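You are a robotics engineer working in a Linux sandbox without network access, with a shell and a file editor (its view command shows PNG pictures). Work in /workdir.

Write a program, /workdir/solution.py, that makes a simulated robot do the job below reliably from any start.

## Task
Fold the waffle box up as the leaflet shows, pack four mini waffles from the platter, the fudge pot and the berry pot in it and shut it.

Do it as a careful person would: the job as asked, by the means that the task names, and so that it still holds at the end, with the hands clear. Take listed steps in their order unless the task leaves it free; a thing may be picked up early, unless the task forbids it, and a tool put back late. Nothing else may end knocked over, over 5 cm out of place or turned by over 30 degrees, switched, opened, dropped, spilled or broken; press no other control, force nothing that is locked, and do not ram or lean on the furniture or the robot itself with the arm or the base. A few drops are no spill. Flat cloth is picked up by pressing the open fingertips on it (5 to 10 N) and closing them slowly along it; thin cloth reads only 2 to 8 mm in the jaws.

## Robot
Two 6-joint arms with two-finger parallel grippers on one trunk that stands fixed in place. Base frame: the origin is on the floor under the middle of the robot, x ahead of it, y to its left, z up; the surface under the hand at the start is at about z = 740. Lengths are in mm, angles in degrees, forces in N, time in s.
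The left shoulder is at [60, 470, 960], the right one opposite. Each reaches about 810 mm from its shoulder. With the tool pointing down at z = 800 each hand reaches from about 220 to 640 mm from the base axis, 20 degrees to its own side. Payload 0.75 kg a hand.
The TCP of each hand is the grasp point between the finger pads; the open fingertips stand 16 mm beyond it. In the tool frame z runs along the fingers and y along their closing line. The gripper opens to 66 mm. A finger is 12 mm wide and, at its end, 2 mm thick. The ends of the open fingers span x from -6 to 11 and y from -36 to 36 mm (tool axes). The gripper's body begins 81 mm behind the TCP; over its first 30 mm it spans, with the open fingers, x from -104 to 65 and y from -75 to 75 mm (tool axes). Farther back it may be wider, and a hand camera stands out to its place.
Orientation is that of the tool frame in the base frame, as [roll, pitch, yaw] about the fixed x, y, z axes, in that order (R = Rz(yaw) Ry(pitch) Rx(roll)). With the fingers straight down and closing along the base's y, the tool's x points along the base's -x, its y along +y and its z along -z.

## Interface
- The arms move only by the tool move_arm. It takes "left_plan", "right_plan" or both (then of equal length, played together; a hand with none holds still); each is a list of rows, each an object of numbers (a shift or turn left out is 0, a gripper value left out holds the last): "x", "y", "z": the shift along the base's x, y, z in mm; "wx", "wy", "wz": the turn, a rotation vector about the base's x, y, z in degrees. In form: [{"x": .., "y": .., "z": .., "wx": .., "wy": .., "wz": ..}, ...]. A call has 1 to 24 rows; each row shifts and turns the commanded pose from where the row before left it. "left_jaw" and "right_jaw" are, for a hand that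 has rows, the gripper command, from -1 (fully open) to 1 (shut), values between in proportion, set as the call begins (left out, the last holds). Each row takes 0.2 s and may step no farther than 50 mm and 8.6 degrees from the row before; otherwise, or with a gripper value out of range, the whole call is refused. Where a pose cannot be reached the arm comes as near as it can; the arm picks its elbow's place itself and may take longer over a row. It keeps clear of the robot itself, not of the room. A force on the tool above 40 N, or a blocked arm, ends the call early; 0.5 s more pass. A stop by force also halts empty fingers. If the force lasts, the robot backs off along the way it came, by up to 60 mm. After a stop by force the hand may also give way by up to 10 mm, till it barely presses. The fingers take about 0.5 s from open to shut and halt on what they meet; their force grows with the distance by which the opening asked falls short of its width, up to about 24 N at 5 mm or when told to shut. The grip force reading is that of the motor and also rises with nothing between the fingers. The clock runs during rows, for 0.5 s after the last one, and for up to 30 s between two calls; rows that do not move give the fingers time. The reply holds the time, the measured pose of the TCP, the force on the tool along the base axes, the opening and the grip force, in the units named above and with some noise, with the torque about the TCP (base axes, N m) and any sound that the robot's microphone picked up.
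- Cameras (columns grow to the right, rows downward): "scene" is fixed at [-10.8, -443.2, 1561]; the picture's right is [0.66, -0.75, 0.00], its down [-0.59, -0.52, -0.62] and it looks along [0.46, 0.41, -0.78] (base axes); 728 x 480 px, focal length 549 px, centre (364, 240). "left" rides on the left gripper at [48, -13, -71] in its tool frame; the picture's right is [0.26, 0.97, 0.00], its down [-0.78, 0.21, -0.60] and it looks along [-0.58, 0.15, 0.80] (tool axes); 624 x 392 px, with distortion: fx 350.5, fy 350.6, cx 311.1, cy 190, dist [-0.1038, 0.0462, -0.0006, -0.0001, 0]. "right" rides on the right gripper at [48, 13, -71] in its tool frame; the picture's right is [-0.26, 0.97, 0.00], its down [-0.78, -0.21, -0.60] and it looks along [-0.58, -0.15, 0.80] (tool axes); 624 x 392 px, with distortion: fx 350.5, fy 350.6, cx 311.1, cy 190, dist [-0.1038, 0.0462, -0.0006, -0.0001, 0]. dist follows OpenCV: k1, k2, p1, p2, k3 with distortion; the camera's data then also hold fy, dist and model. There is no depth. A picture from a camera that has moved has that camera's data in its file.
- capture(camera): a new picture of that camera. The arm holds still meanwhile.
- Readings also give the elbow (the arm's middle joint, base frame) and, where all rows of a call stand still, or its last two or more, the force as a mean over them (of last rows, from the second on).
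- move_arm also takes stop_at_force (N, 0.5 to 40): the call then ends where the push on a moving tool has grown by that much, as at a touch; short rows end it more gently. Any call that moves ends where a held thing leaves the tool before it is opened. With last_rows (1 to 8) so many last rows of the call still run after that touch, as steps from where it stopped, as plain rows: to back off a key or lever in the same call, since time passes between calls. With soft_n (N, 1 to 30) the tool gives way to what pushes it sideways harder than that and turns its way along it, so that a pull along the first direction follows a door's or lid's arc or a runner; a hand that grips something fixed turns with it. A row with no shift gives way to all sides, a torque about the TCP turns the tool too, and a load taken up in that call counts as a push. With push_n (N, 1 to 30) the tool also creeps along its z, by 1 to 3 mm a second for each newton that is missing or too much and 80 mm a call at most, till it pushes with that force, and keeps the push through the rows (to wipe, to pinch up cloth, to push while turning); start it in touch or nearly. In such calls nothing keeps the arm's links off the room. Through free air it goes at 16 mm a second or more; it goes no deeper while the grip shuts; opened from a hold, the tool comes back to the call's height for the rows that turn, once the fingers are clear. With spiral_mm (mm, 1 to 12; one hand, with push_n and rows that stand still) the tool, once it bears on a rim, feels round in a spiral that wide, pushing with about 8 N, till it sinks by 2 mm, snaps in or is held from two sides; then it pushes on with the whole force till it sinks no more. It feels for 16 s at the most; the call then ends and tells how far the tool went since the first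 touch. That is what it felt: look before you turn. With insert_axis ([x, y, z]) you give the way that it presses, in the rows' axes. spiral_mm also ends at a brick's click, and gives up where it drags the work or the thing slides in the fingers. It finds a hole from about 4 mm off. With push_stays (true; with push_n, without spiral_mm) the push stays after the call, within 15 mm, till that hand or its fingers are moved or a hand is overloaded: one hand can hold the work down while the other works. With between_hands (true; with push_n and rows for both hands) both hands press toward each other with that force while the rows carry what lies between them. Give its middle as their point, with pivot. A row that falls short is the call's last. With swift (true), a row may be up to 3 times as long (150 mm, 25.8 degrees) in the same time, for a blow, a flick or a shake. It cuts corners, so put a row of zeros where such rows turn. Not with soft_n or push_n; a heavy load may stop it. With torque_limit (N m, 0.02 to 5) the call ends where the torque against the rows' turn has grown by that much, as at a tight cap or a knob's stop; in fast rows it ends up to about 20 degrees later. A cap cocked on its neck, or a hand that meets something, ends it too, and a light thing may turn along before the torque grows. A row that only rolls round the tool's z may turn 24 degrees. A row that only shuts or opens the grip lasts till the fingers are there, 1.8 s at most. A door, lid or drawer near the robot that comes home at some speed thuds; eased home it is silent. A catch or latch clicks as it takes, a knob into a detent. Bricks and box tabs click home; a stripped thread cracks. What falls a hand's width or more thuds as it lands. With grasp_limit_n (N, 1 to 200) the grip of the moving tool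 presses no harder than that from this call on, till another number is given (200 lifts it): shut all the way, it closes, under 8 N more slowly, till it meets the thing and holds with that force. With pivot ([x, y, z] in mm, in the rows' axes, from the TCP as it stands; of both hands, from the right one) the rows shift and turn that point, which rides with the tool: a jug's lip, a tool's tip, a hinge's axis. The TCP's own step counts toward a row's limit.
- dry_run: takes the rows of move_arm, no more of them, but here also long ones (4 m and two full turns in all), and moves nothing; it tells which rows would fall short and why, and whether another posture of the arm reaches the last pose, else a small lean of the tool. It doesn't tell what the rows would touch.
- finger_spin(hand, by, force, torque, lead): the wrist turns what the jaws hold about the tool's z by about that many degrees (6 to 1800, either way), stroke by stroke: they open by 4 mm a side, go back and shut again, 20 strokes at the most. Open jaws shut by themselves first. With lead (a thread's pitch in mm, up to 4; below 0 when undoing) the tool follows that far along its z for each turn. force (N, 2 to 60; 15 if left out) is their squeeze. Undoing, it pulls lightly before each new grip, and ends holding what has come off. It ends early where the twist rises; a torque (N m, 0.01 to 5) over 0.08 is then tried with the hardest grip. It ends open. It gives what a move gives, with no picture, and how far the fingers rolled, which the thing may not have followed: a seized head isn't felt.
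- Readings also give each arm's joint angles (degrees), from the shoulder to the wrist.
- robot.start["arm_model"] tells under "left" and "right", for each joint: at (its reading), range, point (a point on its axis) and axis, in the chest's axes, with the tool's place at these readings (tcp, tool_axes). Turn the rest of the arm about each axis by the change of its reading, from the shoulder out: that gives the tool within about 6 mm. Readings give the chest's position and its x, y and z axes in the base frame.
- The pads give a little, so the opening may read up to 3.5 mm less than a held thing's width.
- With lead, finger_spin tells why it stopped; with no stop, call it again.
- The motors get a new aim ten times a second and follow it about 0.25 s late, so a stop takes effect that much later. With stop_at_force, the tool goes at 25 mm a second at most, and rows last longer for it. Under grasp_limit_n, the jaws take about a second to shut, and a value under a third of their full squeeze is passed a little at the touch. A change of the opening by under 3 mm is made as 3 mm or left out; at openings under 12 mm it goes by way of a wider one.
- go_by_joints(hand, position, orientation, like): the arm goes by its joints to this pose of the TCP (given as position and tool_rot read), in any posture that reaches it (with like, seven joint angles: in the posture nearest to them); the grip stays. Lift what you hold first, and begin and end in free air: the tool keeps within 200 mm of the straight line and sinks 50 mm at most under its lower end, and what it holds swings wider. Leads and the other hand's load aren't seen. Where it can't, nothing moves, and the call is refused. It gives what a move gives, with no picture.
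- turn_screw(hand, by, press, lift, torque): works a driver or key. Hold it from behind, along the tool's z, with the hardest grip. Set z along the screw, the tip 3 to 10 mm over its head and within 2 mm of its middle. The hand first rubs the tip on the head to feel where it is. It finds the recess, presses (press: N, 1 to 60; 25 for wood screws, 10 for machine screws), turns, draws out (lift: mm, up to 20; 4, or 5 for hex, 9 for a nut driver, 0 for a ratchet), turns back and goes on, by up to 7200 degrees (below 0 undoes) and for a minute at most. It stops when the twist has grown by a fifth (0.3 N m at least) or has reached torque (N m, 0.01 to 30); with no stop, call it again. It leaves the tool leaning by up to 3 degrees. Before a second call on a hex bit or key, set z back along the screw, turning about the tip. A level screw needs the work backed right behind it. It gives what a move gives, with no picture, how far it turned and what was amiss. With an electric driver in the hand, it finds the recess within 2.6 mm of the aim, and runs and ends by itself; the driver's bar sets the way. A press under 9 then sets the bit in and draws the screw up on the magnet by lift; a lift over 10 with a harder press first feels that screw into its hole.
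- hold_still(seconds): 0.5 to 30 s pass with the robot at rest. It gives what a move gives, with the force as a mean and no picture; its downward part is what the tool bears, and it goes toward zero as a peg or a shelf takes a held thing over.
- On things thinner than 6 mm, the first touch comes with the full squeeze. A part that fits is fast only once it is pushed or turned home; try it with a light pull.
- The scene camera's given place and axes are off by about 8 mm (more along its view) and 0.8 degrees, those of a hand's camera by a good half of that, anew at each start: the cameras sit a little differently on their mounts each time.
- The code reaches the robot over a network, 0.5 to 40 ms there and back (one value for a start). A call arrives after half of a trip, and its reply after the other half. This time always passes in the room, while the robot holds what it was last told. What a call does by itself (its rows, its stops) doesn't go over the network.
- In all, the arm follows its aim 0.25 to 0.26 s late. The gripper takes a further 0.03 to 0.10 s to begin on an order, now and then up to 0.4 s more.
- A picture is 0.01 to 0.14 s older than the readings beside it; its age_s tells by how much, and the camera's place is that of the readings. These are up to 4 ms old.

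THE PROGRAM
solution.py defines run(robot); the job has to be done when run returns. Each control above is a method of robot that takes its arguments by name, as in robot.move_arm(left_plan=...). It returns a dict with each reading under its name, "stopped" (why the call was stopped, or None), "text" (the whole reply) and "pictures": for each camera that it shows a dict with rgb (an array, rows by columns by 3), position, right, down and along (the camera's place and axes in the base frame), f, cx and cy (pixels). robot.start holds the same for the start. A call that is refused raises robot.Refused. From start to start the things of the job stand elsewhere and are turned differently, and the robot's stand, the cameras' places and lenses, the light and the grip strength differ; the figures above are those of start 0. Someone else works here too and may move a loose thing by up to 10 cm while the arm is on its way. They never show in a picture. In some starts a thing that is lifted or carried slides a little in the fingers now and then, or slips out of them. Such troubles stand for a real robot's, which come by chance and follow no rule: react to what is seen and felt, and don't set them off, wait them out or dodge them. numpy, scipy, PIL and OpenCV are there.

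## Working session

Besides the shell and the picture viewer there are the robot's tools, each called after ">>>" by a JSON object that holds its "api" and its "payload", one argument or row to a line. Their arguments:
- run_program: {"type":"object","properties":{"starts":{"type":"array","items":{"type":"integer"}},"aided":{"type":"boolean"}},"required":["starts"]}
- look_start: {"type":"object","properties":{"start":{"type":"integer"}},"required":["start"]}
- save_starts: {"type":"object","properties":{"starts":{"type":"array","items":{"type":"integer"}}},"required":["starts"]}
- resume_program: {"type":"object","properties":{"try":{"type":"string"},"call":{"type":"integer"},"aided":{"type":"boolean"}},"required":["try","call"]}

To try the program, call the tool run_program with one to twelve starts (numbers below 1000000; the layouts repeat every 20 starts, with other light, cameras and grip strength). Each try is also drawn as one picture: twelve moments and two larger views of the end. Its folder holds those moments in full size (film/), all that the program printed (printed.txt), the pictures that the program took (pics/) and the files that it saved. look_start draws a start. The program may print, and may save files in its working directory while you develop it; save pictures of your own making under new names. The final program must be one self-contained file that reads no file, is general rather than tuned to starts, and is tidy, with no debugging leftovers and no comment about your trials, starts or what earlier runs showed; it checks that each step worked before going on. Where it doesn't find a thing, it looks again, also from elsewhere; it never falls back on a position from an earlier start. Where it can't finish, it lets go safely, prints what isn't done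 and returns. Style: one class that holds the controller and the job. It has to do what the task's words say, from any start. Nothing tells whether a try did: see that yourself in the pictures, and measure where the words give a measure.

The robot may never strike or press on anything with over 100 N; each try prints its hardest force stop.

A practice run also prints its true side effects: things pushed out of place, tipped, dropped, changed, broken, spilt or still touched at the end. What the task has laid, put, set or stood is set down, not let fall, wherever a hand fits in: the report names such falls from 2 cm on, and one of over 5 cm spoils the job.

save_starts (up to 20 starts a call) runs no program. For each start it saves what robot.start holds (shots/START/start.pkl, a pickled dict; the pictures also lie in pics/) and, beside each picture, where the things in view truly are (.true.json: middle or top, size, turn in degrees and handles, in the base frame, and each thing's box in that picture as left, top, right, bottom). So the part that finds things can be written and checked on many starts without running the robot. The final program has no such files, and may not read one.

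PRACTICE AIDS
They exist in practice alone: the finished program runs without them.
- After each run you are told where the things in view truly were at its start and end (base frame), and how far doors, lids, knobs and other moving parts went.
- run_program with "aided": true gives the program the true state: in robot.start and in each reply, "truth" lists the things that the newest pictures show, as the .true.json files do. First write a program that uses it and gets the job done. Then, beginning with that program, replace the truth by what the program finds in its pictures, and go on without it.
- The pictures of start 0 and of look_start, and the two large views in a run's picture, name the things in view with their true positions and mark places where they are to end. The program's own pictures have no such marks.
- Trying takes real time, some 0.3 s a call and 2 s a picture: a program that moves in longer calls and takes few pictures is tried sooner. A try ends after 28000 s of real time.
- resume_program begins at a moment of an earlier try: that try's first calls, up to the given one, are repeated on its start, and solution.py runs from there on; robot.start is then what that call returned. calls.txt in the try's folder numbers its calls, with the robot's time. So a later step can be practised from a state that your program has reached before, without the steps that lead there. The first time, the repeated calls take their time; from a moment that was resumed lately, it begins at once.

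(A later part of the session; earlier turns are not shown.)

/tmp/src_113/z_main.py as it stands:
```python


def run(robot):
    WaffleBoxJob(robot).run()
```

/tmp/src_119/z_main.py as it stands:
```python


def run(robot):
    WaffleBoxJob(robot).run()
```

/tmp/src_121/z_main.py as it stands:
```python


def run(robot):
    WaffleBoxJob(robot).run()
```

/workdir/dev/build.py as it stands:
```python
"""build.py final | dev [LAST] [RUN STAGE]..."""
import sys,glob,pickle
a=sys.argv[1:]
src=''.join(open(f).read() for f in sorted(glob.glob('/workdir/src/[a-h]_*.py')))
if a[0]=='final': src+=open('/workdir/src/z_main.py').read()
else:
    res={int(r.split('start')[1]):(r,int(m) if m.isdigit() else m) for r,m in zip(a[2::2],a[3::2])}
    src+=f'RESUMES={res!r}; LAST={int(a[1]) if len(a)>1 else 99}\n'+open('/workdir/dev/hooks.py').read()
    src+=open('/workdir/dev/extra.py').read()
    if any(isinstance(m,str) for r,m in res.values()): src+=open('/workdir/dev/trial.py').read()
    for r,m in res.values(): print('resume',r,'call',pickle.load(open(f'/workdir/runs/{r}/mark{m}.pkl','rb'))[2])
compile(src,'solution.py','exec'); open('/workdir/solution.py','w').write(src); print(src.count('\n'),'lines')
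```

```bash
cd /workdir && cat src/g_pack.py && cat src/h_run.py
```

```text
    # --------------------------------------------------------------------------- packing

    def in_box_frame(self, points):
        return (points[..., :2] - self.box[:2]) @ turn(self.box[2] * Z)[:2, :2]

    def from_walls(self, points):
        """How far points lie outside the tray's walls; inside them it is below zero."""
        return np.abs(self.in_box_frame(points)).max(-1) - SIDE_HINGE

    def goods_from(self, camera, inside):
        def wanted(grid):
            return self.from_walls(grid) < -10 if inside else self.from_walls(grid) > 20

        return [thing for kind in GOODS for thing in find_things(kind, camera, inside, wanted)]

    def look_in_box(self, expected):
        """The goods in the box; if they are not as many as expected, from other places too."""
        sights = []
        for x, y, z, azimuth, tilt in BOX_VIEWS:
            pose = vec(x, y, z), leaning(azimuth, tilt), TIP
            sights.append(self.goods_from(self.approach(RIGHT, pose, OPEN, self.lid_scans()), True))
            if len(sights[-1]) == expected:
                return sights[-1]
        return sorted(sights, key=len)[1]

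    def seek(self, kind):
        """Look from one place after another till a thing of this kind shows outside the box."""
        for x, y, z, azimuth, tilt in SURVEYS:
            self.swing(RIGHT, (vec(x, y, z), leaning(azimuth, tilt), TIP), BASE, OPEN)
            things = self.goods_from(self.view(RIGHT), False)
            if any(thing.kind is kind for thing in things):
                return things
        raise RuntimeError(f"no {kind.name} is to be seen")

    def free_place(self, kind, things):
        """The place nearest to a slot where a thing, and the fingers on it, fit between others."""
        places = table_grid((-54, 55), (-34, 39), 2)[..., :2].reshape(-1, 2)
        room = np.full(len(places), 3.0)
        for thing in things:
            skew = wrap(thing.frame[2] - self.box[2], 90) if thing.kind is WAFFLE else 0
            half = thing.kind.width / 2 * (cos(skew) + abs(sin(skew)))
            between = np.abs(places - self.in_box_frame(thing.frame)) - half
            for extent in (kind.width / 2, vec(10, kind.width / 2 + 9)):
                room = np.minimum(room, (between - extent).max(1))
        cost = np.min([np.linalg.norm(places - slot, axis=1) + index
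                       for index, slot in enumerate(kind.slots)], 0) - 3 * room
        best = np.where(room > -1, cost, np.inf).argmin()
        if room[best] <= -1:
            raise RuntimeError(f"the box has no room left for a {kind.name}")
        return vec(*places[best], 0)

    def best_grasp(self, kind, things):
        """The thing, and the azimuth to take it from, that leave the fingers the most room."""
        def room(thing, azimuth):
            frame = vec(*thing.frame[:2], azimuth)
            if not self.reaches(RIGHT, *[holding_pose(kind, z) for z in (0, 80)], frame=frame):
                return -np.inf
            fingers = frame + np.outer((-38, 38), vec(-sin(azimuth), cos(azimuth), 0))
            rooms = [apart(finger, other.frame) - 0.55 * other.kind.width
                     for finger in fingers for other in things if other is not thing]
            rooms += [*self.from_walls(fingers) - 15, 14]
            return min(rooms) - 0.03 * abs(azimuth - 10) - 0.004 * frame[0]

        def azimuths(thing):
            if kind is POT:
                return range(-50, 101, 15)
            return wrap(thing.frame[2], 90) + vec(-90, 0, 90)

        choice = [thing for thing in things if thing.kind is kind]
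        if kind is POT:
            choice = [min(choice, key=lambda pot: pot.redness)]  # the fudge before the berries
        return max(((thing, azimuth) for thing in choice for azimuth in azimuths(thing)),
                   key=lambda grasp: room(*grasp))

    def holds(self, kind):
        return kind.width - 13 < self.gap(RIGHT) < kind.width + 6

    def check_load(self):
        if self.load and not self.holds(self.load.kind):
            raise RuntimeError(f"the {self.load.kind.name} is not in the jaws")

    def feel_down(self, pose, frame):
        """Lower the right hand step by step to a pose; returns how far above it a touch ends it."""
        place, axes, tip = placed(pose, frame)
        distance, trim, forces = self.aim(RIGHT, tip)[0][2] - place[2], np.zeros(3), []
        for above in steps(distance, 0, int(distance / 2) + 1):
            self.check_load()
            self.follow({RIGHT: [(place + trim + above * Z, axes, tip)] * 3})
            forces.append(self.reply["right_contact_force"][2])
            if len(forces) > 2 and forces[-1] > max(np.median(forces[:-1]), 1) + 2:
                return above
            miss = (self.lag(RIGHT) - trim) * (X + Y)
            trim += 0.5 * miss * (np.linalg.norm(miss) > 0.8)
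        return 0

    def sight(self, thing, camera, within):
        """The frame to grasp a thing in, from a close view; it must not have moved much."""
        look, frame = thing.kind.outside, thing.frame
        seen = fit_thing(look, frame, thing.height, camera, likeness(look, camera))
        if not seen or apart(seen.frame, frame) > within:
            raise RuntimeError(f"the {thing.kind.name} is no longer where it was")
        skew = wrap(seen.frame[2] - frame[2], 90) if thing.kind is WAFFLE else 0
        return vec(*seen.frame[:2], frame[2] + skew)

    def pick_up(self, thing, azimuth):
        """Keep a thing in sight while the jaws come down around it, and lift it."""
        kind, thing.frame = thing.kind, vec(*thing.frame[:2], azimuth)
        self.swing(RIGHT, holding_pose(kind, 130, 35), thing.frame, OPEN)
        self.move(RIGHT, holding_pose(kind, 67, 35), frame=thing.frame)
        camera = self.view(RIGHT)
        if not stands_on_platter(thing, camera):
            thing.height = ON_TABLE
        thing.frame = self.sight(thing, camera, 15)
        self.move(RIGHT, holding_pose(kind, 55), holding_pose(kind, 42), frame=thing.frame)
        if kind is WAFFLE:  # from here a pot's white lid hides its sauce
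            self.sight(thing, self.view(RIGHT), 6)
        if self.feel_down(holding_pose(kind, thing.height - 1), thing.frame) > 3:
            raise RuntimeError(f"a finger meets something beside the {kind.name}")
        self.sight(thing, self.view(RIGHT), 8)
        self.move(RIGHT, gap=SHUT, grip=4, rows=7)
        self.load = thing
        self.check_load()
        self.move(RIGHT, holding_pose(kind, CARRIED), frame=thing.frame, speed=15)
        self.check_load()

    def lower_load(self, frame, height):
        """Lower the load from above a place till it stands; returns how far above `height`."""
        self.check_load()
        self.move(RIGHT, holding_pose(self.load.kind, height + 38), frame=frame, speed=15)
        return self.feel_down(holding_pose(self.load.kind, height - 4), frame) - 4

    def put_down(self, place):
        """Carry the load to a place in the box and set it down there."""
        kind, before = self.load.kind, self.box
        frame = before + turn(before[2] * Z) @ place
        self.move(RIGHT, holding_pose(kind, CARRIED), frame=frame, speed=20)
        self.look(scans=self.lid_scans())
        if not self.is_at(before, 6, 3):
            raise RuntimeError("the box has moved")
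        if self.lower_load(frame, IN_BOX) > 13:
            raise RuntimeError(f"the {kind.name} meets something in the box")
        self.load = None
        self.move(RIGHT, gap=kind.width + 7, rows=4)
        self.move(RIGHT, holding_pose(kind, 90), frame=frame, speed=15)

    def pack(self, count):
        """Put one more thing in the box, unless `count` are in it."""
        if self.packed is None:
            self.leave_tray_at(FOR_PACKING)
            self.packed = self.look_in_box(count - 1)
        if len(self.packed) < count:
            kind = next(kind for kind in GOODS
                        if sum(thing.kind is kind for thing in self.packed) < len(kind.slots))
            place = self.free_place(kind, self.packed)
            self.pick_up(*self.best_grasp(kind, self.seek(kind)))
            self.put_down(place)
            self.packed = self.look_in_box(count)
        if len(self.packed) < count:
            raise RuntimeError(f"only {len(self.packed)} things are in the box")

    # -------------------------------------------------------------------------- shutting

    def tip_lid_over(self):
        """Raise the back wall against a finger at the front; then the left hand's jaws, astride
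        the wall's top, bend the lid forward till its wings are inside the sides."""
        self.approach(RIGHT, profile_pose(vec(0, -150, 130), 125), OPEN, self.lid_scans())
        self.move(RIGHT, profile_pose(vec(0, -122, 25), 140), gap=SHUT, grip=FULL_GRIP)
        self.move(RIGHT, profile_pose(vec(0, -100.5, 25), 140), speed=5)
        self.settle(RIGHT)
        self.swing(LEFT, profile_pose(vec(0, 380, 230), 50, -33), gap=OPEN)
        if self.folds["lid"] < 25:
            self.move(LEFT, profile_pose(vec(0, 350, 105), 15, -33),
                      profile_pose(on_back(min(self.lid_rise() - 5, 45), 200), 15, -33))
            way = (47, 175, 20), (55, 160, 22), (75, 130, 28), (90, 105, 28)
            self.move(LEFT, *[profile_pose(on_back(rise, distance), slope, -33)
                              for rise, distance, slope in way], speed=15)
            self.move(LEFT, profile_pose(vec(0, 114, 38), 28, 33), speed=6)
        else:
            self.move(LEFT, profile_pose(vec(0, 260, 45), 20, 33),
                      profile_pose(vec(0, 150, 24), 20, 33))
            self.move(LEFT, *[profile_pose(on_back(rise, 32), 20, 33) for rise in (50, 65, 80)],
                      speed=5)
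        self.move(LEFT, profile_pose(vec(0, 98.2, 35), 28, 33), speed=5)
        self.move(LEFT, profile_pose(vec(0, 98.2, 35), 50, 33), spin=2.7)
        self.settle(LEFT)
        self.move(RIGHT, profile_pose(vec(0, -140, 30), 140), profile_pose(vec(0, -170, 130), 125))
        self.move(RIGHT, gap=OPEN, rows=3)
        self.folds.update({"back wall": 89, "lid": 64})
        self.look(RIGHT, scans={"lid": (20, 85), "flap": (30, 100)})
        if self.folds["lid"] < 54:
            raise RuntimeError("the wings do not go inside the sides")

    def tuck_flap_in(self):
        """Bend the flap under with one finger while the other lowers the lid onto the tray."""
        def pose(ajar, fold):
            return profile_pose(on_flap(ajar, fold), 135 - ajar, -23)

        ajar = max(24, 89 - self.folds["lid"])
        self.move(RIGHT, backed(pose(ajar + 0.5, 55), 25), gap=46)
        self.settle(RIGHT)
        self.move(RIGHT, pose(ajar + 0.5, 55), speed=5)
        self.move(RIGHT, pose(ajar, 72), pose(22, 90), speed=4, push=3 * Y)
        for fold in (118, 126, 134):
            self.move(RIGHT, pose(19, fold), pose(16, fold), speed=4, push=4 * Y)
            self.settle(RIGHT, 1.5, 2)
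            self.move(RIGHT, pose(13, fold), pose(11, fold), speed=2)
            if self.lag(RIGHT)[2] > -3.5:
                break
        else:
            raise RuntimeError("the flap does not go in behind the front wall")
        self.move(RIGHT, *[profile_pose(vec(0, y, z), slope, 23) for y, z, slope
                           in ((-38, 77, 115), (-44, 73, 100), (-47, 69, 90))], spin=4, push=0 * Z)

    def press_lid(self):
        self.move(RIGHT, profile_pose(vec(0, -47, 69), 90, 23), gap=46)
        self.move(RIGHT, profile_pose(vec(0, -47, 54), 90, 23), speed=3)
        self.move(RIGHT, push=-5 * Z, rows=3)
        self.wait(30)
        short = -self.lag(RIGHT)[2]
        self.lift_off(RIGHT, 60)
        if short > 4:
            raise RuntimeError("something keeps the lid from going down")

    def lid_shows(self):
        """Whether the left hand's camera, behind the box, sees card above the front wall."""
        camera, band = self.view(LEFT), table_grid((-60, 61), (-88, -80), 2, 66)
        band = vec(*self.box[:2], 0) + band @ turn(-self.box[2] * Z)
        return card_and_table(sample(camera.tone, project(camera, band)))[1].sum() > 20

    def shut(self):
        behind = profile_pose(vec(0, 190, 130), 50, 33)
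        if self.folds["back wall"] + self.folds["lid"] < 162:
            self.leave_tray_at(FOR_PACKING)
            self.tip_lid_over()
            self.tuck_flap_in()
            self.folds.update({"back wall": 88, "lid": 92, "flap": 88})
            self.press_lid()
            self.move(LEFT, profile_pose(vec(0, 115, 45), 50, 33), speed=4)
            self.move(LEFT, behind)
        else:
            self.approach(RIGHT, profile_pose(vec(0, -47, 130), 90, 23), 46)
            self.press_lid()
            self.swing(LEFT, behind, gap=OPEN)
        self.move(RIGHT, profile_pose(vec(0, -190, 130), 115), gap=OPEN)
        self.wait(5)
        if self.lid_shows():
            self.folds["lid"] = 60
            raise RuntimeError("the lid does not stay down")
    # --------------------------------------------------------------------------- the job

    def put_load_back(self):
        thing = self.load
        if thing and self.holds(thing.kind):
            rise = TABLE + CARRIED + thing.kind.hold - self.aim(RIGHT)[0][2]
            self.shift(RIGHT, rise * Z, speed=15)
            self.move(RIGHT, holding_pose(thing.kind, CARRIED), frame=thing.frame, speed=20)
            self.lower_load(thing.frame, thing.height)

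    def let_go(self):
        """Free the hands, the one that holds the box last, and take them out of the way."""
        moves = [lambda hand: self.move(hand, push=0 * Z, rows=2),
                 lambda hand: self.move(hand, gap=min(OPEN, max(25, self.gap(hand) + 14)), rows=4),
                 lambda hand: self.shift(hand, -70 * self.aim(hand)[1][:, 2], speed=10),
                 lambda hand: self.shift(hand, max(0, TABLE + 200 - self.aim(hand)[0][2]) * Z),
                 self.park]
        with suppress(RuntimeError):
            self.put_load_back()
        self.load = self.packed = None
        for hand in (RIGHT, LEFT) if self.tray_frame is None else (LEFT, RIGHT):
            for move in moves:
                with suppress(RuntimeError):
                    move(hand)
        self.floor_held, self.tray_frame = False, None

    def plan(self):
        """The leaflet's steps: what each is called, what does it, and the folds that it moves."""
        lid = {"back wall": (0, 92), "lid": (-15, 96)}
        plan = [("find the blank", self.calibrate, None)]
        for sx, which in SIDES.items():
            plan.append((f"fold the {which} side up", partial(self.fold_side, sx),
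                         {f"{which} side": (0, 100)}))
        for sx in (1, -1):
            plan.append((f"fold the {SIDES[sx]} front ear in", partial(self.fold_ear, sx, -1), {}))
        plan += [("raise the front wall", self.raise_front, FRONT_SCANS),
                 ("roll the inner wall over", self.roll_inner_wall,
                  {**FRONT_SCANS, "inner wall": (-10, 130)})]
        for sx, which in SIDES.items():
            plan.append((f"fold the {which} back ear in", partial(self.fold_ear, sx, 1), {}))
        plan.append(("raise the back wall", self.raise_back_wall, lid))
        for sx, which in SIDES.items():
            plan.append((f"fold the {which} wing in", partial(self.fold_wing, sx),
                         {**lid, f"{which} wing": (-20, 100)}))
        plan.append(("fold the flap in", self.fold_flap, {**lid, "flap": (-30, 90)}))
        for count, kind in enumerate((kind for kind in GOODS for _ in kind.slots), 1):
            plan.append((f"pack a {kind.name}", partial(self.pack, count), lid))
        return plan + [("shut the box", self.shut, lid)]

    def attempt(self, name, step, scans):
        for count in range(TRIES):
            try:
                if count and scans is not None:
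                    self.look(*HANDS[:count - 1], scans=scans)
                step()
                return True
            except RuntimeError as trouble:
                print(f"While trying to {name}: {trouble}.")
                self.let_go()
        return False

    def begin(self):
        self.take_over({hand: self.joints_at(hand, PARKED[hand], BASE) for hand in HANDS})

    def run(self):
        self.begin()
        plan = self.plan()
        while plan and self.attempt(*plan[0]):
            plan.pop(0)
        if plan:
            print("Not done: " + "; ".join(name for name, _, _ in plan) + ".")
        else:
            for hand in HANDS:
                self.park(hand)
            print("The box is folded, packed and shut.")
```

```bash
cd /workdir && python3 dev/build.py final && wc -l solution.py && awk 'length>100' solution.py | wc -l && python3 -c "import ast;ast.parse(open('solution.py').read())" && rm -rf /tmp/src_122 && cp -r src /tmp/src_122 && cp solution.py /tmp/solution_122.py
```

```text
1760 lines
1760 solution.py
0
```

>>> {"api": "run_program", "payload": {
  "starts": [1012,1013,1014,1015,1016,1017,1018,1019,1020,1021,1022,1023]
}}

```text
start 1012: the program ran to its end; ended at 1598 s after 885 calls; force stops 0; side effects: none; picture: runs/122_start1012/film.png
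truly, at the start (base frame, mm): waffle box middle [449.0, 68.0, 741.0], turned -27.0 degrees; mini waffle middle [426.0, -326.0, 758.0], turned -93.0 degrees; waffle box inside top [449.0, 70.0, 743.0], turned -27.0 degrees; mini waffle middle [341.0, -316.0, 758.0], turned -99.0 degrees; mini waffle middle [350.0, -233.0, 758.0], turned -94.0 degrees; mini waffle middle [435.0, -242.0, 758.0], turned -98.0 degrees; fudge pot middle [521.0, -252.0, 764.0], turned -87.0 degrees; berry pot middle [512.0, -335.0, 764.0], turned -107.0 degrees; waffle box left side middle [345.0, 122.0, 741.0], turned to 0.0 degrees (shut 90.0, open 0.0); waffle box left front ear middle [288.0, 13.0, 741.0], turned to -0.0 degrees (shut 90.0, open 0.0); waffle box front wall middle [393.0, -41.0, 741.0], turned to -0.0 degrees (shut 90.0, open 0.0); platter middle [430.0, -284.0, 744.0], turned -96.0 degrees; waffle box wall top middle [379.0, -66.0, 741.0], turned to -0.0 degrees (shut 90.0, open 0.0); waffle box inner wall middle [366.0, -92.0, 741.0], turned to 0.0 degrees (shut 90.0, open 0.0); waffle box left back ear middle [400.0, 230.0, 741.0], turned to 0.0 degrees (shut 90.0, open 0.0); waffle box back wall middle [505.0, 177.0, 741.0], turned to -0.0 degrees (shut 90.0, open 0.0)
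truly, at the end (base frame, mm): waffle box inside top [371.0, -32.0, 743.0], turned 4.0 degrees; platter middle [430.0, -284.0, 744.0], turned -96.0 degrees; waffle box wall top middle [377.0, -127.0, 793.0], turned to 88.8 degrees (shut 90.0, open 0.0); waffle box front wall middle [378.0, -130.0, 767.0], turned to 89.4 degrees (shut 90.0, open 0.0); waffle box inner wall middle [377.0, -123.0, 768.0], turned to 90.4 degrees (shut 90.0, open 0.0); waffle box back wall middle [365.0, 64.0, 767.0], turned to 87.6 degrees (shut 90.0, open 0.0); waffle box lid middle [371.0, -26.0, 789.0], turned to 94.2 degrees (shut 90.0, open 0.0); waffle box left side middle [280.0, -39.0, 767.0], turned to 90.2 degrees (shut 90.0, open 0.0); waffle box left lid wing middle [284.0, -35.0, 769.0], turned to 89.0 degrees (shut 90.0, open 0.0)
truly, parts that move: waffle box left side turns from 90 (shut) to 0 (open) degrees: 0 at the start, 0 to 144.5 on the way, 90.2 at the end; waffle box left front ear turns from 90 (shut) to 0 (open) degrees: -0 at the start, -19.1 to 146 on the way, 89.6 at the end; waffle box front wall turns from 90 (shut) to 0 (open) degrees: -0 at the start, -0.2 to 90.4 on the way, 89.4 at the end; waffle box wall top turns from 90 (shut) to 0 (open) degrees: -0 at the start, -0 to 98.1 on the way, 88.8 at the end; waffle box inner wall turns from 90 (shut) to 0 (open) degrees: 0 at the start, -1.3 to 104.1 on the way, 90.4 at the end; waffle box left back ear turns from 90 (shut) to 0 (open) degrees: 0 at the start, -19.5 to 146.6 on the way, 90 at the end; waffle box back wall turns from 90 (shut) to 0 (open) degrees: -0 at the start, -0.8 to 90.5 on the way, 87.6 at the end; waffle box left lid wing turns from 90 (shut) to 0 (open) degrees: 0 at the start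, -0.8 to 149.8 on the way, 89 at the end
The box is folded, packed and shut.

start 1013: the program ran to its end; ended at 1551 s after 878 calls; force stops 0; side effects: none; picture: runs/122_start1013/film.png
truly, at the start (base frame, mm): waffle box middle [448.0, 97.0, 741.0], turned -8.0 degrees; mini waffle middle [378.0, -224.0, 758.0], turned -106.0 degrees; waffle box inside top [449.0, 99.0, 743.0], turned -8.0 degrees; mini waffle middle [460.0, -250.0, 758.0], turned -110.0 degrees; mini waffle middle [352.0, -304.0, 758.0], turned -111.0 degrees; mini waffle middle [434.0, -330.0, 758.0], turned -105.0 degrees; fudge pot middle [542.0, -276.0, 764.0], turned -99.0 degrees; berry pot middle [516.0, -356.0, 764.0], turned -119.0 degrees; waffle box left front ear middle [316.0, -9.0, 741.0], turned to -0.0 degrees (shut 90.0, open 0.0); waffle box left side middle [332.0, 112.0, 741.0], turned to 0.0 degrees (shut 90.0, open 0.0); platter middle [446.0, -290.0, 744.0], turned -108.0 degrees; waffle box front wall middle [432.0, -24.0, 741.0], turned to -0.0 degrees (shut 90.0, open 0.0); waffle box wall top middle [429.0, -53.0, 741.0], turned to -0.0 degrees (shut 90.0, open 0.0); waffle box inner wall middle [425.0, -81.0, 741.0], turned to 0.0 degrees (shut 90.0, open 0.0); waffle box left back ear middle [348.0, 233.0, 741.0], turned to 0.0 degrees (shut 90.0, open 0.0); waffle box back wall middle [464.0, 218.0, 741.0], turned to -0.0 degrees (shut 90.0, open 0.0)
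truly, at the end (base frame, mm): waffle box middle [368.0, -33.0, 741.0], turned 4.0 degrees; platter middle [446.0, -290.0, 744.0], turned -108.0 degrees; waffle box wall top middle [376.0, -126.0, 793.0], turned to 89.2 degrees (shut 90.0, open 0.0); waffle box front wall middle [376.0, -129.0, 767.0], turned to 89.4 degrees (shut 90.0, open 0.0); waffle box inner wall middle [375.0, -122.0, 767.0], turned to 90.0 degrees (shut 90.0, open 0.0); waffle box back wall middle [361.0, 65.0, 767.0], turned to 87.6 degrees (shut 90.0, open 0.0); waffle box lid middle [368.0, -26.0, 791.0], turned to 93.3 degrees (shut 90.0, open 0.0); waffle box left side middle [277.0, -40.0, 767.0], turned to 90.2 degrees (shut 90.0, open 0.0); waffle box left lid wing middle [281.0, -36.0, 771.0], turned to 89.1 degrees (shut 90.0, open 0.0); waffle box right side middle [460.0, -26.0, 767.0], turned to 89.4 degrees (shut 90.0, open 0.0); waffle box right lid wing middle [455.0, -22.0, 771.0], turned to 88.9 degrees (shut 90.0, open 0.0)
truly, parts that move: waffle box left front ear turns from 90 (shut) to 0 (open) degrees: -0 at the start, -14.1 to 146.3 on the way, 89.6 at the end; waffle box left side turns from 90 (shut) to 0 (open) degrees: 0 at the start, 0 to 142.8 on the way, 90.2 at the end; waffle box front wall turns from 90 (shut) to 0 (open) degrees: -0 at the start, -0.2 to 90.7 on the way, 89.4 at the end; waffle box wall top turns from 90 (shut) to 0 (open) degrees: -0 at the start, -0 to 98.4 on the way, 89.2 at the end; waffle box inner wall turns from 90 (shut) to 0 (open) degrees: 0 at the start, -1.2 to 107.5 on the way, 90 at the end; waffle box left back ear turns from 90 (shut) to 0 (open) degrees: 0 at the start, -14.4 to 146.5 on the way, 90.1 at the end; waffle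 box back wall turns from 90 (shut) to 0 (open) degrees: -0 at the start, -1.1 to 90.5 on the way, 87.6 at the end; waffle box left lid wing turns from 90 (shut) to 0 (open) degrees: 0 at the start, -3.5 to 149.8 on the way, 89.1 at the end
While trying to pack a waffle: the waffle is no longer where it was.
The box is folded, packed and shut.

start 1014: the program ran to its end; ended at 1527 s after 856 calls; force stops 0; side effects: none; picture: runs/122_start1014/film.png
truly, at the start (base frame, mm): waffle box middle [436.0, 101.0, 741.0], turned -7.0 degrees; mini waffle middle [437.0, -352.0, 758.0], turned -81.0 degrees; waffle box inside top [437.0, 102.0, 743.0], turned -7.0 degrees; mini waffle middle [521.0, -334.0, 758.0], turned -75.0 degrees; mini waffle middle [419.0, -270.0, 758.0], turned -76.0 degrees; mini waffle middle [503.0, -252.0, 758.0], turned -80.0 degrees; fudge pot middle [587.0, -234.0, 764.0], turned -69.0 degrees; berry pot middle [605.0, -316.0, 764.0], turned -89.0 degrees; waffle box left front ear middle [306.0, -7.0, 741.0], turned to -0.0 degrees (shut 90.0, open 0.0); waffle box front wall middle [422.0, -21.0, 741.0], turned to -0.0 degrees (shut 90.0, open 0.0); waffle box wall top middle [418.0, -49.0, 741.0], turned to -0.0 degrees (shut 90.0, open 0.0); waffle box left side middle [320.0, 115.0, 741.0], turned to 0.0 degrees (shut 90.0, open 0.0); waffle box inner wall middle [415.0, -78.0, 741.0], turned to 0.0 degrees (shut 90.0, open 0.0); platter middle [511.0, -293.0, 744.0], turned -78.0 degrees; waffle box right front ear middle [538.0, -35.0, 741.0], turned to -0.0 degrees (shut 90.0, open 0.0); waffle box right side middle [553.0, 87.0, 741.0], turned to 0.0 degrees (shut 90.0, open 0.0)
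truly, at the end (base frame, mm): waffle box middle [362.0, -34.0, 741.0], turned 2.0 degrees; platter middle [511.0, -293.0, 744.0], turned -78.0 degrees; waffle box wall top middle [366.0, -127.0, 793.0], turned to 87.0 degrees (shut 90.0, open 0.0); waffle box front wall middle [366.0, -131.0, 767.0], turned to 89.4 degrees (shut 90.0, open 0.0); waffle box inner wall middle [365.0, -123.0, 768.0], turned to 92.2 degrees (shut 90.0, open 0.0); waffle box lid flap middle [365.0, -119.0, 768.0], turned to 86.4 degrees (shut 90.0, open 0.0); waffle box back wall middle [358.0, 64.0, 767.0], turned to 87.6 degrees (shut 90.0, open 0.0); waffle box lid middle [361.0, -27.0, 791.0], turned to 93.3 degrees (shut 90.0, open 0.0); waffle box left side middle [270.0, -38.0, 767.0], turned to 90.0 degrees (shut 90.0, open 0.0); waffle box left lid wing middle [274.0, -33.0, 771.0], turned to 89.6 degrees (shut 90.0, open 0.0)
truly, parts that move: waffle box left front ear turns from 90 (shut) to 0 (open) degrees: -0 at the start, -17.8 to 147 on the way, 89.6 at the end; waffle box front wall turns from 90 (shut) to 0 (open) degrees: -0 at the start, -0.3 to 90.7 on the way, 89.4 at the end; waffle box wall top turns from 90 (shut) to 0 (open) degrees: -0 at the start, -0 to 98.4 on the way, 87 at the end; waffle box left side turns from 90 (shut) to 0 (open) degrees: 0 at the start, 0 to 144 on the way, 90 at the end; waffle box inner wall turns from 90 (shut) to 0 (open) degrees: 0 at the start, -1.3 to 106.1 on the way, 92.2 at the end; waffle box right front ear turns from 90 (shut) to 0 (open) degrees: -0 at the start, -19.5 to 147.1 on the way, 89.6 at the end; waffle box right side turns from 90 (shut) to 0 (open) degrees: 0 at the start, 0 to 144.6 on the way, 89.5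 at the end; waffle box left lid wing turns from 90 (shut) to 0 (open) degrees: 0 at the start, -2.5 to 150.7 on the way, 89.6 at the end
The box is folded, packed and shut.

start 1015: the program ran to its end; ended at 1574 s after 876 calls; force stops 0; side effects: none; picture: runs/122_start1015/film.png
truly, at the start (base frame, mm): waffle box middle [442.0, 75.0, 741.0], turned 2.0 degrees; mini waffle middle [392.0, -329.0, 758.0], turned -98.0 degrees; waffle box inside top [442.0, 77.0, 743.0], turned 2.0 degrees; mini waffle middle [477.0, -337.0, 758.0], turned -92.0 degrees; mini waffle middle [399.0, -245.0, 758.0], turned -93.0 degrees; mini waffle middle [485.0, -253.0, 758.0], turned -97.0 degrees; fudge pot middle [571.0, -261.0, 764.0], turned -86.0 degrees; berry pot middle [563.0, -345.0, 764.0], turned -106.0 degrees; waffle box left front ear middle [330.0, -52.0, 741.0], turned to -0.0 degrees (shut 90.0, open 0.0); waffle box left side middle [325.0, 70.0, 741.0], turned to 0.0 degrees (shut 90.0, open 0.0); waffle box front wall middle [446.0, -47.0, 741.0], turned to -0.0 degrees (shut 90.0, open 0.0); waffle box wall top middle [448.0, -76.0, 741.0], turned to -0.0 degrees (shut 90.0, open 0.0); platter middle [480.0, -295.0, 744.0], turned -95.0 degrees; waffle box inner wall middle [449.0, -105.0, 741.0], turned to 0.0 degrees (shut 90.0, open 0.0); waffle box left back ear middle [320.0, 192.0, 741.0], turned to 0.0 degrees (shut 90.0, open 0.0); waffle box back wall middle [437.0, 197.0, 741.0], turned to -0.0 degrees (shut 90.0, open 0.0)
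truly, at the end (base frame, mm): waffle box middle [363.0, -32.0, 741.0], turned 3.0 degrees; platter middle [480.0, -295.0, 744.0], turned -95.0 degrees; waffle box wall top middle [368.0, -125.0, 793.0], turned to 86.3 degrees (shut 90.0, open 0.0); waffle box front wall middle [369.0, -128.0, 767.0], turned to 89.5 degrees (shut 90.0, open 0.0); waffle box inner wall middle [368.0, -121.0, 768.0], turned to 92.8 degrees (shut 90.0, open 0.0); waffle box lid flap middle [368.0, -117.0, 772.0], turned to 87.3 degrees (shut 90.0, open 0.0); waffle box back wall middle [357.0, 66.0, 767.0], turned to 87.5 degrees (shut 90.0, open 0.0); waffle box lid middle [362.0, -25.0, 793.0], turned to 92.4 degrees (shut 90.0, open 0.0); waffle box left side middle [271.0, -37.0, 767.0], turned to 90.0 degrees (shut 90.0, open 0.0); waffle box left lid wing middle [276.0, -33.0, 773.0], turned to 89.4 degrees (shut 90.0, open 0.0)
truly, parts that move: waffle box left front ear turns from 90 (shut) to 0 (open) degrees: -0 at the start, -18.8 to 147.2 on the way, 89.6 at the end; waffle box left side turns from 90 (shut) to 0 (open) degrees: 0 at the start, 0 to 144.3 on the way, 90 at the end; waffle box front wall turns from 90 (shut) to 0 (open) degrees: -0 at the start, -0.2 to 90.7 on the way, 89.5 at the end; waffle box wall top turns from 90 (shut) to 0 (open) degrees: -0 at the start, -0 to 98 on the way, 86.3 at the end; waffle box inner wall turns from 90 (shut) to 0 (open) degrees: 0 at the start, -1.4 to 105.9 on the way, 92.8 at the end; waffle box left back ear turns from 90 (shut) to 0 (open) degrees: 0 at the start, -19.2 to 146.5 on the way, 90 at the end; waffle box back wall turns from 90 (shut) to 0 (open) degrees: -0 at the start, -0.8 to 90.5 on the way, 87.5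 at the end; waffle box left lid wing turns from 90 (shut) to 0 (open) degrees: 0 at the start, -3.4 to 150.8 on the way, 89.4 at the end
The box is folded, packed and shut.

start 1016: the program ran to its end; ended at 1557 s after 885 calls; force stops 0; side effects: none; picture: runs/122_start1016/film.png
truly, at the start (base frame, mm): waffle box middle [414.0, 75.0, 741.0], turned -21.0 degrees; mini waffle middle [528.0, -243.0, 758.0], turned -101.0 degrees; waffle box inside top [415.0, 76.0, 743.0], turned -21.0 degrees; mini waffle middle [443.0, -230.0, 758.0], turned -97.0 degrees; mini waffle middle [431.0, -313.0, 758.0], turned -102.0 degrees; mini waffle middle [516.0, -326.0, 758.0], turned -96.0 degrees; fudge pot middle [613.0, -256.0, 764.0], turned -90.0 degrees; berry pot middle [601.0, -339.0, 764.0], turned -110.0 degrees; platter middle [521.0, -285.0, 744.0], turned -99.0 degrees; waffle box left front ear middle [261.0, 3.0, 741.0], turned to -0.0 degrees (shut 90.0, open 0.0); waffle box front wall middle [370.0, -39.0, 741.0], turned to -0.0 degrees (shut 90.0, open 0.0); waffle box left side middle [305.0, 117.0, 741.0], turned to 0.0 degrees (shut 90.0, open 0.0); waffle box wall top middle [359.0, -66.0, 741.0], turned to -0.0 degrees (shut 90.0, open 0.0); waffle box inner wall middle [349.0, -93.0, 741.0], turned to 0.0 degrees (shut 90.0, open 0.0); waffle box right front ear middle [479.0, -82.0, 741.0], turned to -0.0 degrees (shut 90.0, open 0.0); waffle box left back ear middle [350.0, 231.0, 741.0], turned to 0.0 degrees (shut 90.0, open 0.0)
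truly, at the end (base frame, mm): waffle box inside top [360.0, -29.0, 743.0], turned 5.0 degrees; platter middle [521.0, -285.0, 744.0], turned -99.0 degrees; waffle box wall top middle [368.0, -124.0, 793.0], turned to 88.8 degrees (shut 90.0, open 0.0); waffle box front wall middle [368.0, -127.0, 767.0], turned to 89.4 degrees (shut 90.0, open 0.0); waffle box inner wall middle [368.0, -120.0, 768.0], turned to 90.4 degrees (shut 90.0, open 0.0); waffle box lid flap middle [367.0, -115.0, 765.0], turned to 85.3 degrees (shut 90.0, open 0.0); waffle box back wall middle [353.0, 67.0, 767.0], turned to 87.6 degrees (shut 90.0, open 0.0); waffle box lid middle [360.0, -23.0, 789.0], turned to 94.4 degrees (shut 90.0, open 0.0); waffle box left side middle [269.0, -38.0, 767.0], turned to 89.7 degrees (shut 90.0, open 0.0)
truly, parts that move: waffle box left front ear turns from 90 (shut) to 0 (open) degrees: -0 at the start, -19.8 to 147.3 on the way, 89.6 at the end; waffle box front wall turns from 90 (shut) to 0 (open) degrees: -0 at the start, -0.2 to 90.6 on the way, 89.4 at the end; waffle box left side turns from 90 (shut) to 0 (open) degrees: 0 at the start, 0 to 144.7 on the way, 89.7 at the end; waffle box wall top turns from 90 (shut) to 0 (open) degrees: -0 at the start, -0 to 98 on the way, 88.8 at the end; waffle box inner wall turns from 90 (shut) to 0 (open) degrees: 0 at the start, -0.6 to 108.3 on the way, 90.4 at the end; waffle box right front ear turns from 90 (shut) to 0 (open) degrees: -0 at the start, -19.3 to 147 on the way, 89.6 at the end; waffle box left back ear turns from 90 (shut) to 0 (open) degrees: 0 at the start, -20.1 to 147.1 on the way, 90 at the end; waffle box left lid wing turns from 90 (shut) to 0 (open) degrees: 0 at the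 start, 0 to 151.5 on the way, 90.6 at the end
The box is folded, packed and shut.

start 1017: the program ran to its end; ended at 1518 s after 853 calls; force stops 0; side effects: none; picture: runs/122_start1017/film.png
truly, at the start (base frame, mm): waffle box middle [410.0, 70.0, 741.0], turned 1.0 degrees; mini waffle middle [436.0, -335.0, 758.0], turned -104.0 degrees; waffle box inside top [410.0, 72.0, 743.0], turned 1.0 degrees; mini waffle middle [379.0, -229.0, 758.0], turned -105.0 degrees; mini waffle middle [461.0, -254.0, 758.0], turned -109.0 degrees; mini waffle middle [354.0, -309.0, 758.0], turned -110.0 degrees; fudge pot middle [543.0, -280.0, 764.0], turned -98.0 degrees; berry pot middle [518.0, -360.0, 764.0], turned -118.0 degrees; waffle box left side middle [293.0, 68.0, 741.0], turned to 0.0 degrees (shut 90.0, open 0.0); waffle box left front ear middle [295.0, -55.0, 741.0], turned to -0.0 degrees (shut 90.0, open 0.0); waffle box front wall middle [412.0, -52.0, 741.0], turned to -0.0 degrees (shut 90.0, open 0.0); waffle box wall top middle [413.0, -81.0, 741.0], turned to -0.0 degrees (shut 90.0, open 0.0); waffle box inner wall middle [413.0, -110.0, 741.0], turned to 0.0 degrees (shut 90.0, open 0.0); waffle box right side middle [527.0, 72.0, 741.0], turned to 0.0 degrees (shut 90.0, open 0.0); waffle box right front ear middle [529.0, -50.0, 741.0], turned to -0.0 degrees (shut 90.0, open 0.0); waffle box left back ear middle [291.0, 189.0, 741.0], turned to 0.0 degrees (shut 90.0, open 0.0)
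truly, at the end (base frame, mm): waffle box middle [361.0, -35.0, 741.0], turned 3.0 degrees; platter middle [448.0, -294.0, 744.0], turned -107.0 degrees; waffle box wall top middle [366.0, -128.0, 793.0], turned to 89.7 degrees (shut 90.0, open 0.0); waffle box front wall middle [366.0, -132.0, 767.0], turned to 89.4 degrees (shut 90.0, open 0.0); waffle box inner wall middle [366.0, -124.0, 767.0], turned to 89.5 degrees (shut 90.0, open 0.0); waffle box back wall middle [355.0, 63.0, 767.0], turned to 87.5 degrees (shut 90.0, open 0.0); waffle box lid middle [360.0, -28.0, 792.0], turned to 92.7 degrees (shut 90.0, open 0.0); waffle box left side middle [269.0, -40.0, 767.0], turned to 90.1 degrees (shut 90.0, open 0.0); waffle box left lid wing middle [273.0, -36.0, 772.0], turned to 89.6 degrees (shut 90.0, open 0.0); waffle box right lid wing middle [448.0, -26.0, 772.0], turned to 88.6 degrees (shut 90.0, open 0.0); waffle box right side middle [452.0, -30.0, 767.0], turned to 89.3 degrees (shut 90.0, open 0.0)
truly, parts that move: waffle box left side turns from 90 (shut) to 0 (open) degrees: 0 at the start, 0 to 142.7 on the way, 90.1 at the end; waffle box left front ear turns from 90 (shut) to 0 (open) degrees: -0 at the start, -13.9 to 146 on the way, 89.6 at the end; waffle box front wall turns from 90 (shut) to 0 (open) degrees: -0 at the start, -0.2 to 90.8 on the way, 89.4 at the end; waffle box wall top turns from 90 (shut) to 0 (open) degrees: -0 at the start, -0 to 98.1 on the way, 89.7 at the end; waffle box inner wall turns from 90 (shut) to 0 (open) degrees: 0 at the start, -1.2 to 100.3 on the way, 89.5 at the end; waffle box right side turns from 90 (shut) to 0 (open) degrees: 0 at the start, 0 to 143.4 on the way, 89.3 at the end; waffle box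 right front ear turns from 90 (shut) to 0 (open) degrees: -0 at the start, -16.2 to 146.5 on the way, 89.6 at the end; waffle box left back ear turns from 90 (shut) to 0 (open) degrees: 0 at the start, -14.2 to 147 on the way, 90 at the end
The box is folded, packed and shut.

start 1018: the program ran to its end; ended at 1570 s after 890 calls; force stops 0; side effects: none; picture: runs/122_start1018/film.png
truly, at the start (base frame, mm): waffle box middle [483.0, 41.0, 741.0], turned -2.0 degrees; mini waffle middle [468.0, -339.0, 758.0], turned -79.0 degrees; waffle box inside top [483.0, 43.0, 743.0], turned -2.0 degrees; mini waffle middle [455.0, -256.0, 758.0], turned -84.0 degrees; mini waffle middle [370.0, -268.0, 758.0], turned -80.0 degrees; mini waffle middle [383.0, -351.0, 758.0], turned -85.0 degrees; fudge pot middle [541.0, -243.0, 764.0], turned -73.0 degrees; berry pot middle [553.0, -326.0, 764.0], turned -93.0 degrees; waffle box left side middle [366.0, 45.0, 741.0], turned to 0.0 degrees (shut 90.0, open 0.0); waffle box left front ear middle [362.0, -78.0, 741.0], turned to -0.0 degrees (shut 90.0, open 0.0); waffle box left back ear middle [369.0, 166.0, 741.0], turned to 0.0 degrees (shut 90.0, open 0.0); platter middle [461.0, -297.0, 744.0], turned -82.0 degrees; waffle box front wall middle [479.0, -81.0, 741.0], turned to -0.0 degrees (shut 90.0, open 0.0); waffle box back wall middle [486.0, 163.0, 741.0], turned to -0.0 degrees (shut 90.0, open 0.0); waffle box wall top middle [479.0, -110.0, 741.0], turned to -0.0 degrees (shut 90.0, open 0.0); waffle box inner wall middle [478.0, -138.0, 741.0], turned to 0.0 degrees (shut 90.0, open 0.0)
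truly, at the end (base frame, mm): waffle box middle [369.0, -30.0, 741.0], turned 3.0 degrees; platter middle [461.0, -297.0, 744.0], turned -82.0 degrees; waffle box wall top middle [374.0, -123.0, 793.0], turned to 88.3 degrees (shut 90.0, open 0.0); waffle box front wall middle [375.0, -126.0, 767.0], turned to 89.4 degrees (shut 90.0, open 0.0); waffle box inner wall middle [374.0, -119.0, 768.0], turned to 90.9 degrees (shut 90.0, open 0.0); waffle box back wall middle [364.0, 68.0, 767.0], turned to 87.6 degrees (shut 90.0, open 0.0); waffle box lid middle [369.0, -23.0, 791.0], turned to 93.2 degrees (shut 90.0, open 0.0); waffle box left side middle [278.0, -35.0, 767.0], turned to 90.0 degrees (shut 90.0, open 0.0); waffle box left lid wing middle [282.0, -31.0, 771.0], turned to 89.5 degrees (shut 90.0, open 0.0)
truly, parts that move: waffle box left side turns from 90 (shut) to 0 (open) degrees: 0 at the start, 0 to 144.1 on the way, 90 at the end; waffle box left front ear turns from 90 (shut) to 0 (open) degrees: -0 at the start, -18.1 to 145.9 on the way, 89.6 at the end; waffle box left back ear turns from 90 (shut) to 0 (open) degrees: 0 at the start, -18.5 to 146.1 on the way, 90.1 at the end; waffle box front wall turns from 90 (shut) to 0 (open) degrees: -0 at the start, -0.2 to 90.7 on the way, 89.4 at the end; waffle box back wall turns from 90 (shut) to 0 (open) degrees: -0 at the start, -1.3 to 90.5 on the way, 87.6 at the end; waffle box wall top turns from 90 (shut) to 0 (open) degrees: -0 at the start, -0 to 98.4 on the way, 88.3 at the end; waffle box inner wall turns from 90 (shut) to 0 (open) degrees: 0 at the start, -1.2 to 102.5 on the way, 90.9 at the end; waffle box left lid wing turns from 90 (shut) to 0 (open) degrees: 0 at the start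, -0.2 to 150.4 on the way, 89.5 at the end
While trying to pack a waffle: the waffle is no longer where it was.
The box is folded, packed and shut.

start 1019: the program ran to its end; ended at 1526 s after 860 calls; force stops 0; side effects: none; picture: runs/122_start1019/film.png
truly, at the start (base frame, mm): waffle box middle [451.0, 22.0, 741.0], turned -5.0 degrees; mini waffle middle [465.0, -320.0, 758.0], turned -80.0 degrees; waffle box inside top [451.0, 23.0, 743.0], turned -5.0 degrees; mini waffle middle [379.0, -331.0, 758.0], turned -86.0 degrees; mini waffle middle [455.0, -237.0, 758.0], turned -85.0 degrees; mini waffle middle [369.0, -247.0, 758.0], turned -81.0 degrees; fudge pot middle [540.0, -227.0, 764.0], turned -74.0 degrees; berry pot middle [550.0, -310.0, 764.0], turned -94.0 degrees; waffle box left side middle [334.0, 31.0, 741.0], turned to 0.0 degrees (shut 90.0, open 0.0); platter middle [459.0, -279.0, 744.0], turned -83.0 degrees; waffle box left front ear middle [325.0, -91.0, 741.0], turned to -0.0 degrees (shut 90.0, open 0.0); waffle box left back ear middle [344.0, 153.0, 741.0], turned to 0.0 degrees (shut 90.0, open 0.0); waffle box front wall middle [441.0, -100.0, 741.0], turned to -0.0 degrees (shut 90.0, open 0.0); waffle box wall top middle [439.0, -129.0, 741.0], turned to -0.0 degrees (shut 90.0, open 0.0); waffle box inner wall middle [437.0, -157.0, 741.0], turned to 0.0 degrees (shut 90.0, open 0.0); waffle box back wall middle [461.0, 144.0, 741.0], turned to -0.0 degrees (shut 90.0, open 0.0)
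truly, at the end (base frame, mm): waffle box middle [365.0, -28.0, 741.0], turned 3.0 degrees; platter middle [459.0, -279.0, 744.0], turned -83.0 degrees; waffle box wall top middle [370.0, -122.0, 793.0], turned to 89.4 degrees (shut 90.0, open 0.0); waffle box front wall middle [370.0, -125.0, 767.0], turned to 89.4 degrees (shut 90.0, open 0.0); waffle box inner wall middle [370.0, -118.0, 767.0], turned to 89.8 degrees (shut 90.0, open 0.0); waffle box lid flap middle [369.0, -113.0, 769.0], turned to 86.6 degrees (shut 90.0, open 0.0); waffle box back wall middle [361.0, 69.0, 767.0], turned to 87.5 degrees (shut 90.0, open 0.0); waffle box lid middle [365.0, -21.0, 791.0], turned to 93.1 degrees (shut 90.0, open 0.0); waffle box left side middle [274.0, -32.0, 767.0], turned to 90.5 degrees (shut 90.0, open 0.0); waffle box left lid wing middle [278.0, -28.0, 771.0], turned to 89.1 degrees (shut 90.0, open 0.0)
truly, parts that move: waffle box left side turns from 90 (shut) to 0 (open) degrees: 0 at the start, 0 to 144 on the way, 90.5 at the end; waffle box left front ear turns from 90 (shut) to 0 (open) degrees: -0 at the start, -17.9 to 146.8 on the way, 89.6 at the end; waffle box left back ear turns from 90 (shut) to 0 (open) degrees: 0 at the start, -18.3 to 146.1 on the way, 89.8 at the end; waffle box front wall turns from 90 (shut) to 0 (open) degrees: -0 at the start, -0.2 to 90.7 on the way, 89.4 at the end; waffle box wall top turns from 90 (shut) to 0 (open) degrees: -0 at the start, -0 to 98 on the way, 89.4 at the end; waffle box inner wall turns from 90 (shut) to 0 (open) degrees: 0 at the start, 0 to 104.2 on the way, 89.8 at the end; waffle box back wall turns from 90 (shut) to 0 (open) degrees: -0 at the start, -0.8 to 90.5 on the way, 87.5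 at the end; waffle box left lid wing turns from 90 (shut) to 0 (open) degrees: 0 at the start, -2.6 to 150.3 on the way, 89.1 at the end
The box is folded, packed and shut.

start 1020: the program ran to its end; ended at 1553 s after 881 calls; force stops 0; side effects: none; picture: runs/122_start1020/film.png
truly, at the start (base frame, mm): waffle box middle [478.0, 57.0, 741.0], turned 1.0 degrees; mini waffle middle [482.0, -252.0, 758.0], turned -79.0 degrees; waffle box inside top [478.0, 59.0, 743.0], turned 1.0 degrees; mini waffle middle [417.0, -353.0, 758.0], turned -80.0 degrees; mini waffle middle [501.0, -334.0, 758.0], turned -74.0 degrees; mini waffle middle [398.0, -272.0, 758.0], turned -75.0 degrees; fudge pot middle [566.0, -233.0, 764.0], turned -68.0 degrees; berry pot middle [585.0, -315.0, 764.0], turned -88.0 degrees; waffle box left side middle [361.0, 55.0, 741.0], turned to 0.0 degrees (shut 90.0, open 0.0); waffle box left front ear middle [363.0, -67.0, 741.0], turned to -0.0 degrees (shut 90.0, open 0.0); waffle box front wall middle [480.0, -65.0, 741.0], turned to -0.0 degrees (shut 90.0, open 0.0); waffle box wall top middle [480.0, -94.0, 741.0], turned to -0.0 degrees (shut 90.0, open 0.0); waffle box left back ear middle [359.0, 177.0, 741.0], turned to 0.0 degrees (shut 90.0, open 0.0); waffle box inner wall middle [481.0, -123.0, 741.0], turned to 0.0 degrees (shut 90.0, open 0.0); platter middle [490.0, -293.0, 744.0], turned -77.0 degrees; waffle box back wall middle [476.0, 179.0, 741.0], turned to -0.0 degrees (shut 90.0, open 0.0)
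truly, at the end (base frame, mm): waffle box middle [366.0, -29.0, 741.0], turned 4.0 degrees; platter middle [490.0, -293.0, 744.0], turned -77.0 degrees; waffle box wall top middle [373.0, -123.0, 793.0], turned to 89.0 degrees (shut 90.0, open 0.0); waffle box front wall middle [373.0, -126.0, 767.0], turned to 89.4 degrees (shut 90.0, open 0.0); waffle box inner wall middle [372.0, -119.0, 768.0], turned to 90.2 degrees (shut 90.0, open 0.0); waffle box back wall middle [360.0, 68.0, 767.0], turned to 87.6 degrees (shut 90.0, open 0.0); waffle box lid middle [366.0, -22.0, 791.0], turned to 93.4 degrees (shut 90.0, open 0.0); waffle box left side middle [275.0, -35.0, 767.0], turned to 90.7 degrees (shut 90.0, open 0.0); waffle box left lid wing middle [279.0, -31.0, 771.0], turned to 88.8 degrees (shut 90.0, open 0.0)
truly, parts that move: waffle box left side turns from 90 (shut) to 0 (open) degrees: 0 at the start, 0 to 142.7 on the way, 90.7 at the end; waffle box left front ear turns from 90 (shut) to 0 (open) degrees: -0 at the start, -14 to 147.5 on the way, 89.6 at the end; waffle box front wall turns from 90 (shut) to 0 (open) degrees: -0 at the start, -0.2 to 90.7 on the way, 89.4 at the end; waffle box wall top turns from 90 (shut) to 0 (open) degrees: -0 at the start, -0 to 98.5 on the way, 89 at the end; waffle box left back ear turns from 90 (shut) to 0 (open) degrees: 0 at the start, -14.3 to 146.7 on the way, 90 at the end; waffle box inner wall turns from 90 (shut) to 0 (open) degrees: 0 at the start, -1.3 to 102.6 on the way, 90.2 at the end; waffle box back wall turns from 90 (shut) to 0 (open) degrees: -0 at the start, -0.8 to 90.5 on the way, 87.6 at the end; waffle box left lid wing turns from 90 (shut) to 0 (open) degrees: 0 at the start, -1.6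 to 149.3 on the way, 88.8 at the end
While trying to pack a waffle: the waffle is no longer where it was.
The box is folded, packed and shut.

start 1021: the program ran to its end; ended at 1581 s after 885 calls; force stops 0; side effects: none; picture: runs/122_start1021/film.png
truly, at the start (base frame, mm): waffle box middle [486.0, 53.0, 741.0], turned -7.0 degrees; mini waffle middle [416.0, -368.0, 758.0], turned -79.0 degrees; waffle box inside top [486.0, 55.0, 743.0], turned -7.0 degrees; mini waffle middle [479.0, -266.0, 758.0], turned -78.0 degrees; mini waffle middle [499.0, -348.0, 758.0], turned -73.0 degrees; mini waffle middle [395.0, -287.0, 758.0], turned -74.0 degrees; fudge pot middle [562.0, -245.0, 764.0], turned -67.0 degrees; berry pot middle [582.0, -327.0, 764.0], turned -87.0 degrees; waffle box left front ear middle [355.0, -55.0, 741.0], turned to -0.0 degrees (shut 90.0, open 0.0); waffle box left side middle [369.0, 66.0, 741.0], turned to 0.0 degrees (shut 90.0, open 0.0); waffle box front wall middle [472.0, -69.0, 741.0], turned to -0.0 degrees (shut 90.0, open 0.0); waffle box wall top middle [468.0, -97.0, 741.0], turned to -0.0 degrees (shut 90.0, open 0.0); waffle box inner wall middle [465.0, -126.0, 741.0], turned to 0.0 degrees (shut 90.0, open 0.0); waffle box left back ear middle [383.0, 187.0, 741.0], turned to 0.0 degrees (shut 90.0, open 0.0); waffle box back wall middle [500.0, 174.0, 741.0], turned to -0.0 degrees (shut 90.0, open 0.0); platter middle [488.0, -307.0, 744.0], turned -76.0 degrees
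truly, at the end (base frame, mm): waffle box middle [376.0, -31.0, 741.0], turned 3.0 degrees; platter middle [488.0, -307.0, 744.0], turned -76.0 degrees; waffle box wall top middle [381.0, -124.0, 793.0], turned to 86.2 degrees (shut 90.0, open 0.0); waffle box front wall middle [381.0, -127.0, 767.0], turned to 89.4 degrees (shut 90.0, open 0.0); waffle box inner wall middle [381.0, -120.0, 768.0], turned to 93.0 degrees (shut 90.0, open 0.0); waffle box lid flap middle [381.0, -116.0, 771.0], turned to 87.2 degrees (shut 90.0, open 0.0); waffle box back wall middle [370.0, 67.0, 767.0], turned to 87.5 degrees (shut 90.0, open 0.0); waffle box lid middle [375.0, -23.0, 792.0], turned to 92.5 degrees (shut 90.0, open 0.0); waffle box left side middle [285.0, -36.0, 767.0], turned to 90.4 degrees (shut 90.0, open 0.0); waffle box left lid wing middle [288.0, -32.0, 772.0], turned to 88.7 degrees (shut 90.0, open 0.0)
truly, parts that move: waffle box left front ear turns from 90 (shut) to 0 (open) degrees: -0 at the start, -18.3 to 146.7 on the way, 89.6 at the end; waffle box left side turns from 90 (shut) to 0 (open) degrees: 0 at the start, 0 to 144.1 on the way, 90.4 at the end; waffle box front wall turns from 90 (shut) to 0 (open) degrees: -0 at the start, -0.2 to 90.7 on the way, 89.4 at the end; waffle box wall top turns from 90 (shut) to 0 (open) degrees: -0 at the start, -0 to 98.4 on the way, 86.2 at the end; waffle box inner wall turns from 90 (shut) to 0 (open) degrees: 0 at the start, -1.3 to 109.4 on the way, 93 at the end; waffle box left back ear turns from 90 (shut) to 0 (open) degrees: 0 at the start, -18.6 to 146.4 on the way, 90 at the end; waffle box back wall turns from 90 (shut) to 0 (open) degrees: -0 at the start, -1 to 90.5 on the way, 87.5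 at the end; waffle box left lid wing turns from 90 (shut) to 0 (open) degrees: 0 at the start, -1.1 to 149.3 on the way, 88.7 at the end
While trying to pack a pot: a finger meets something beside the pot.
The box is folded, packed and shut.

start 1022: the program ran to its end; ended at 1536 s after 893 calls; force stops 0; side effects: none; picture: runs/122_start1022/film.png
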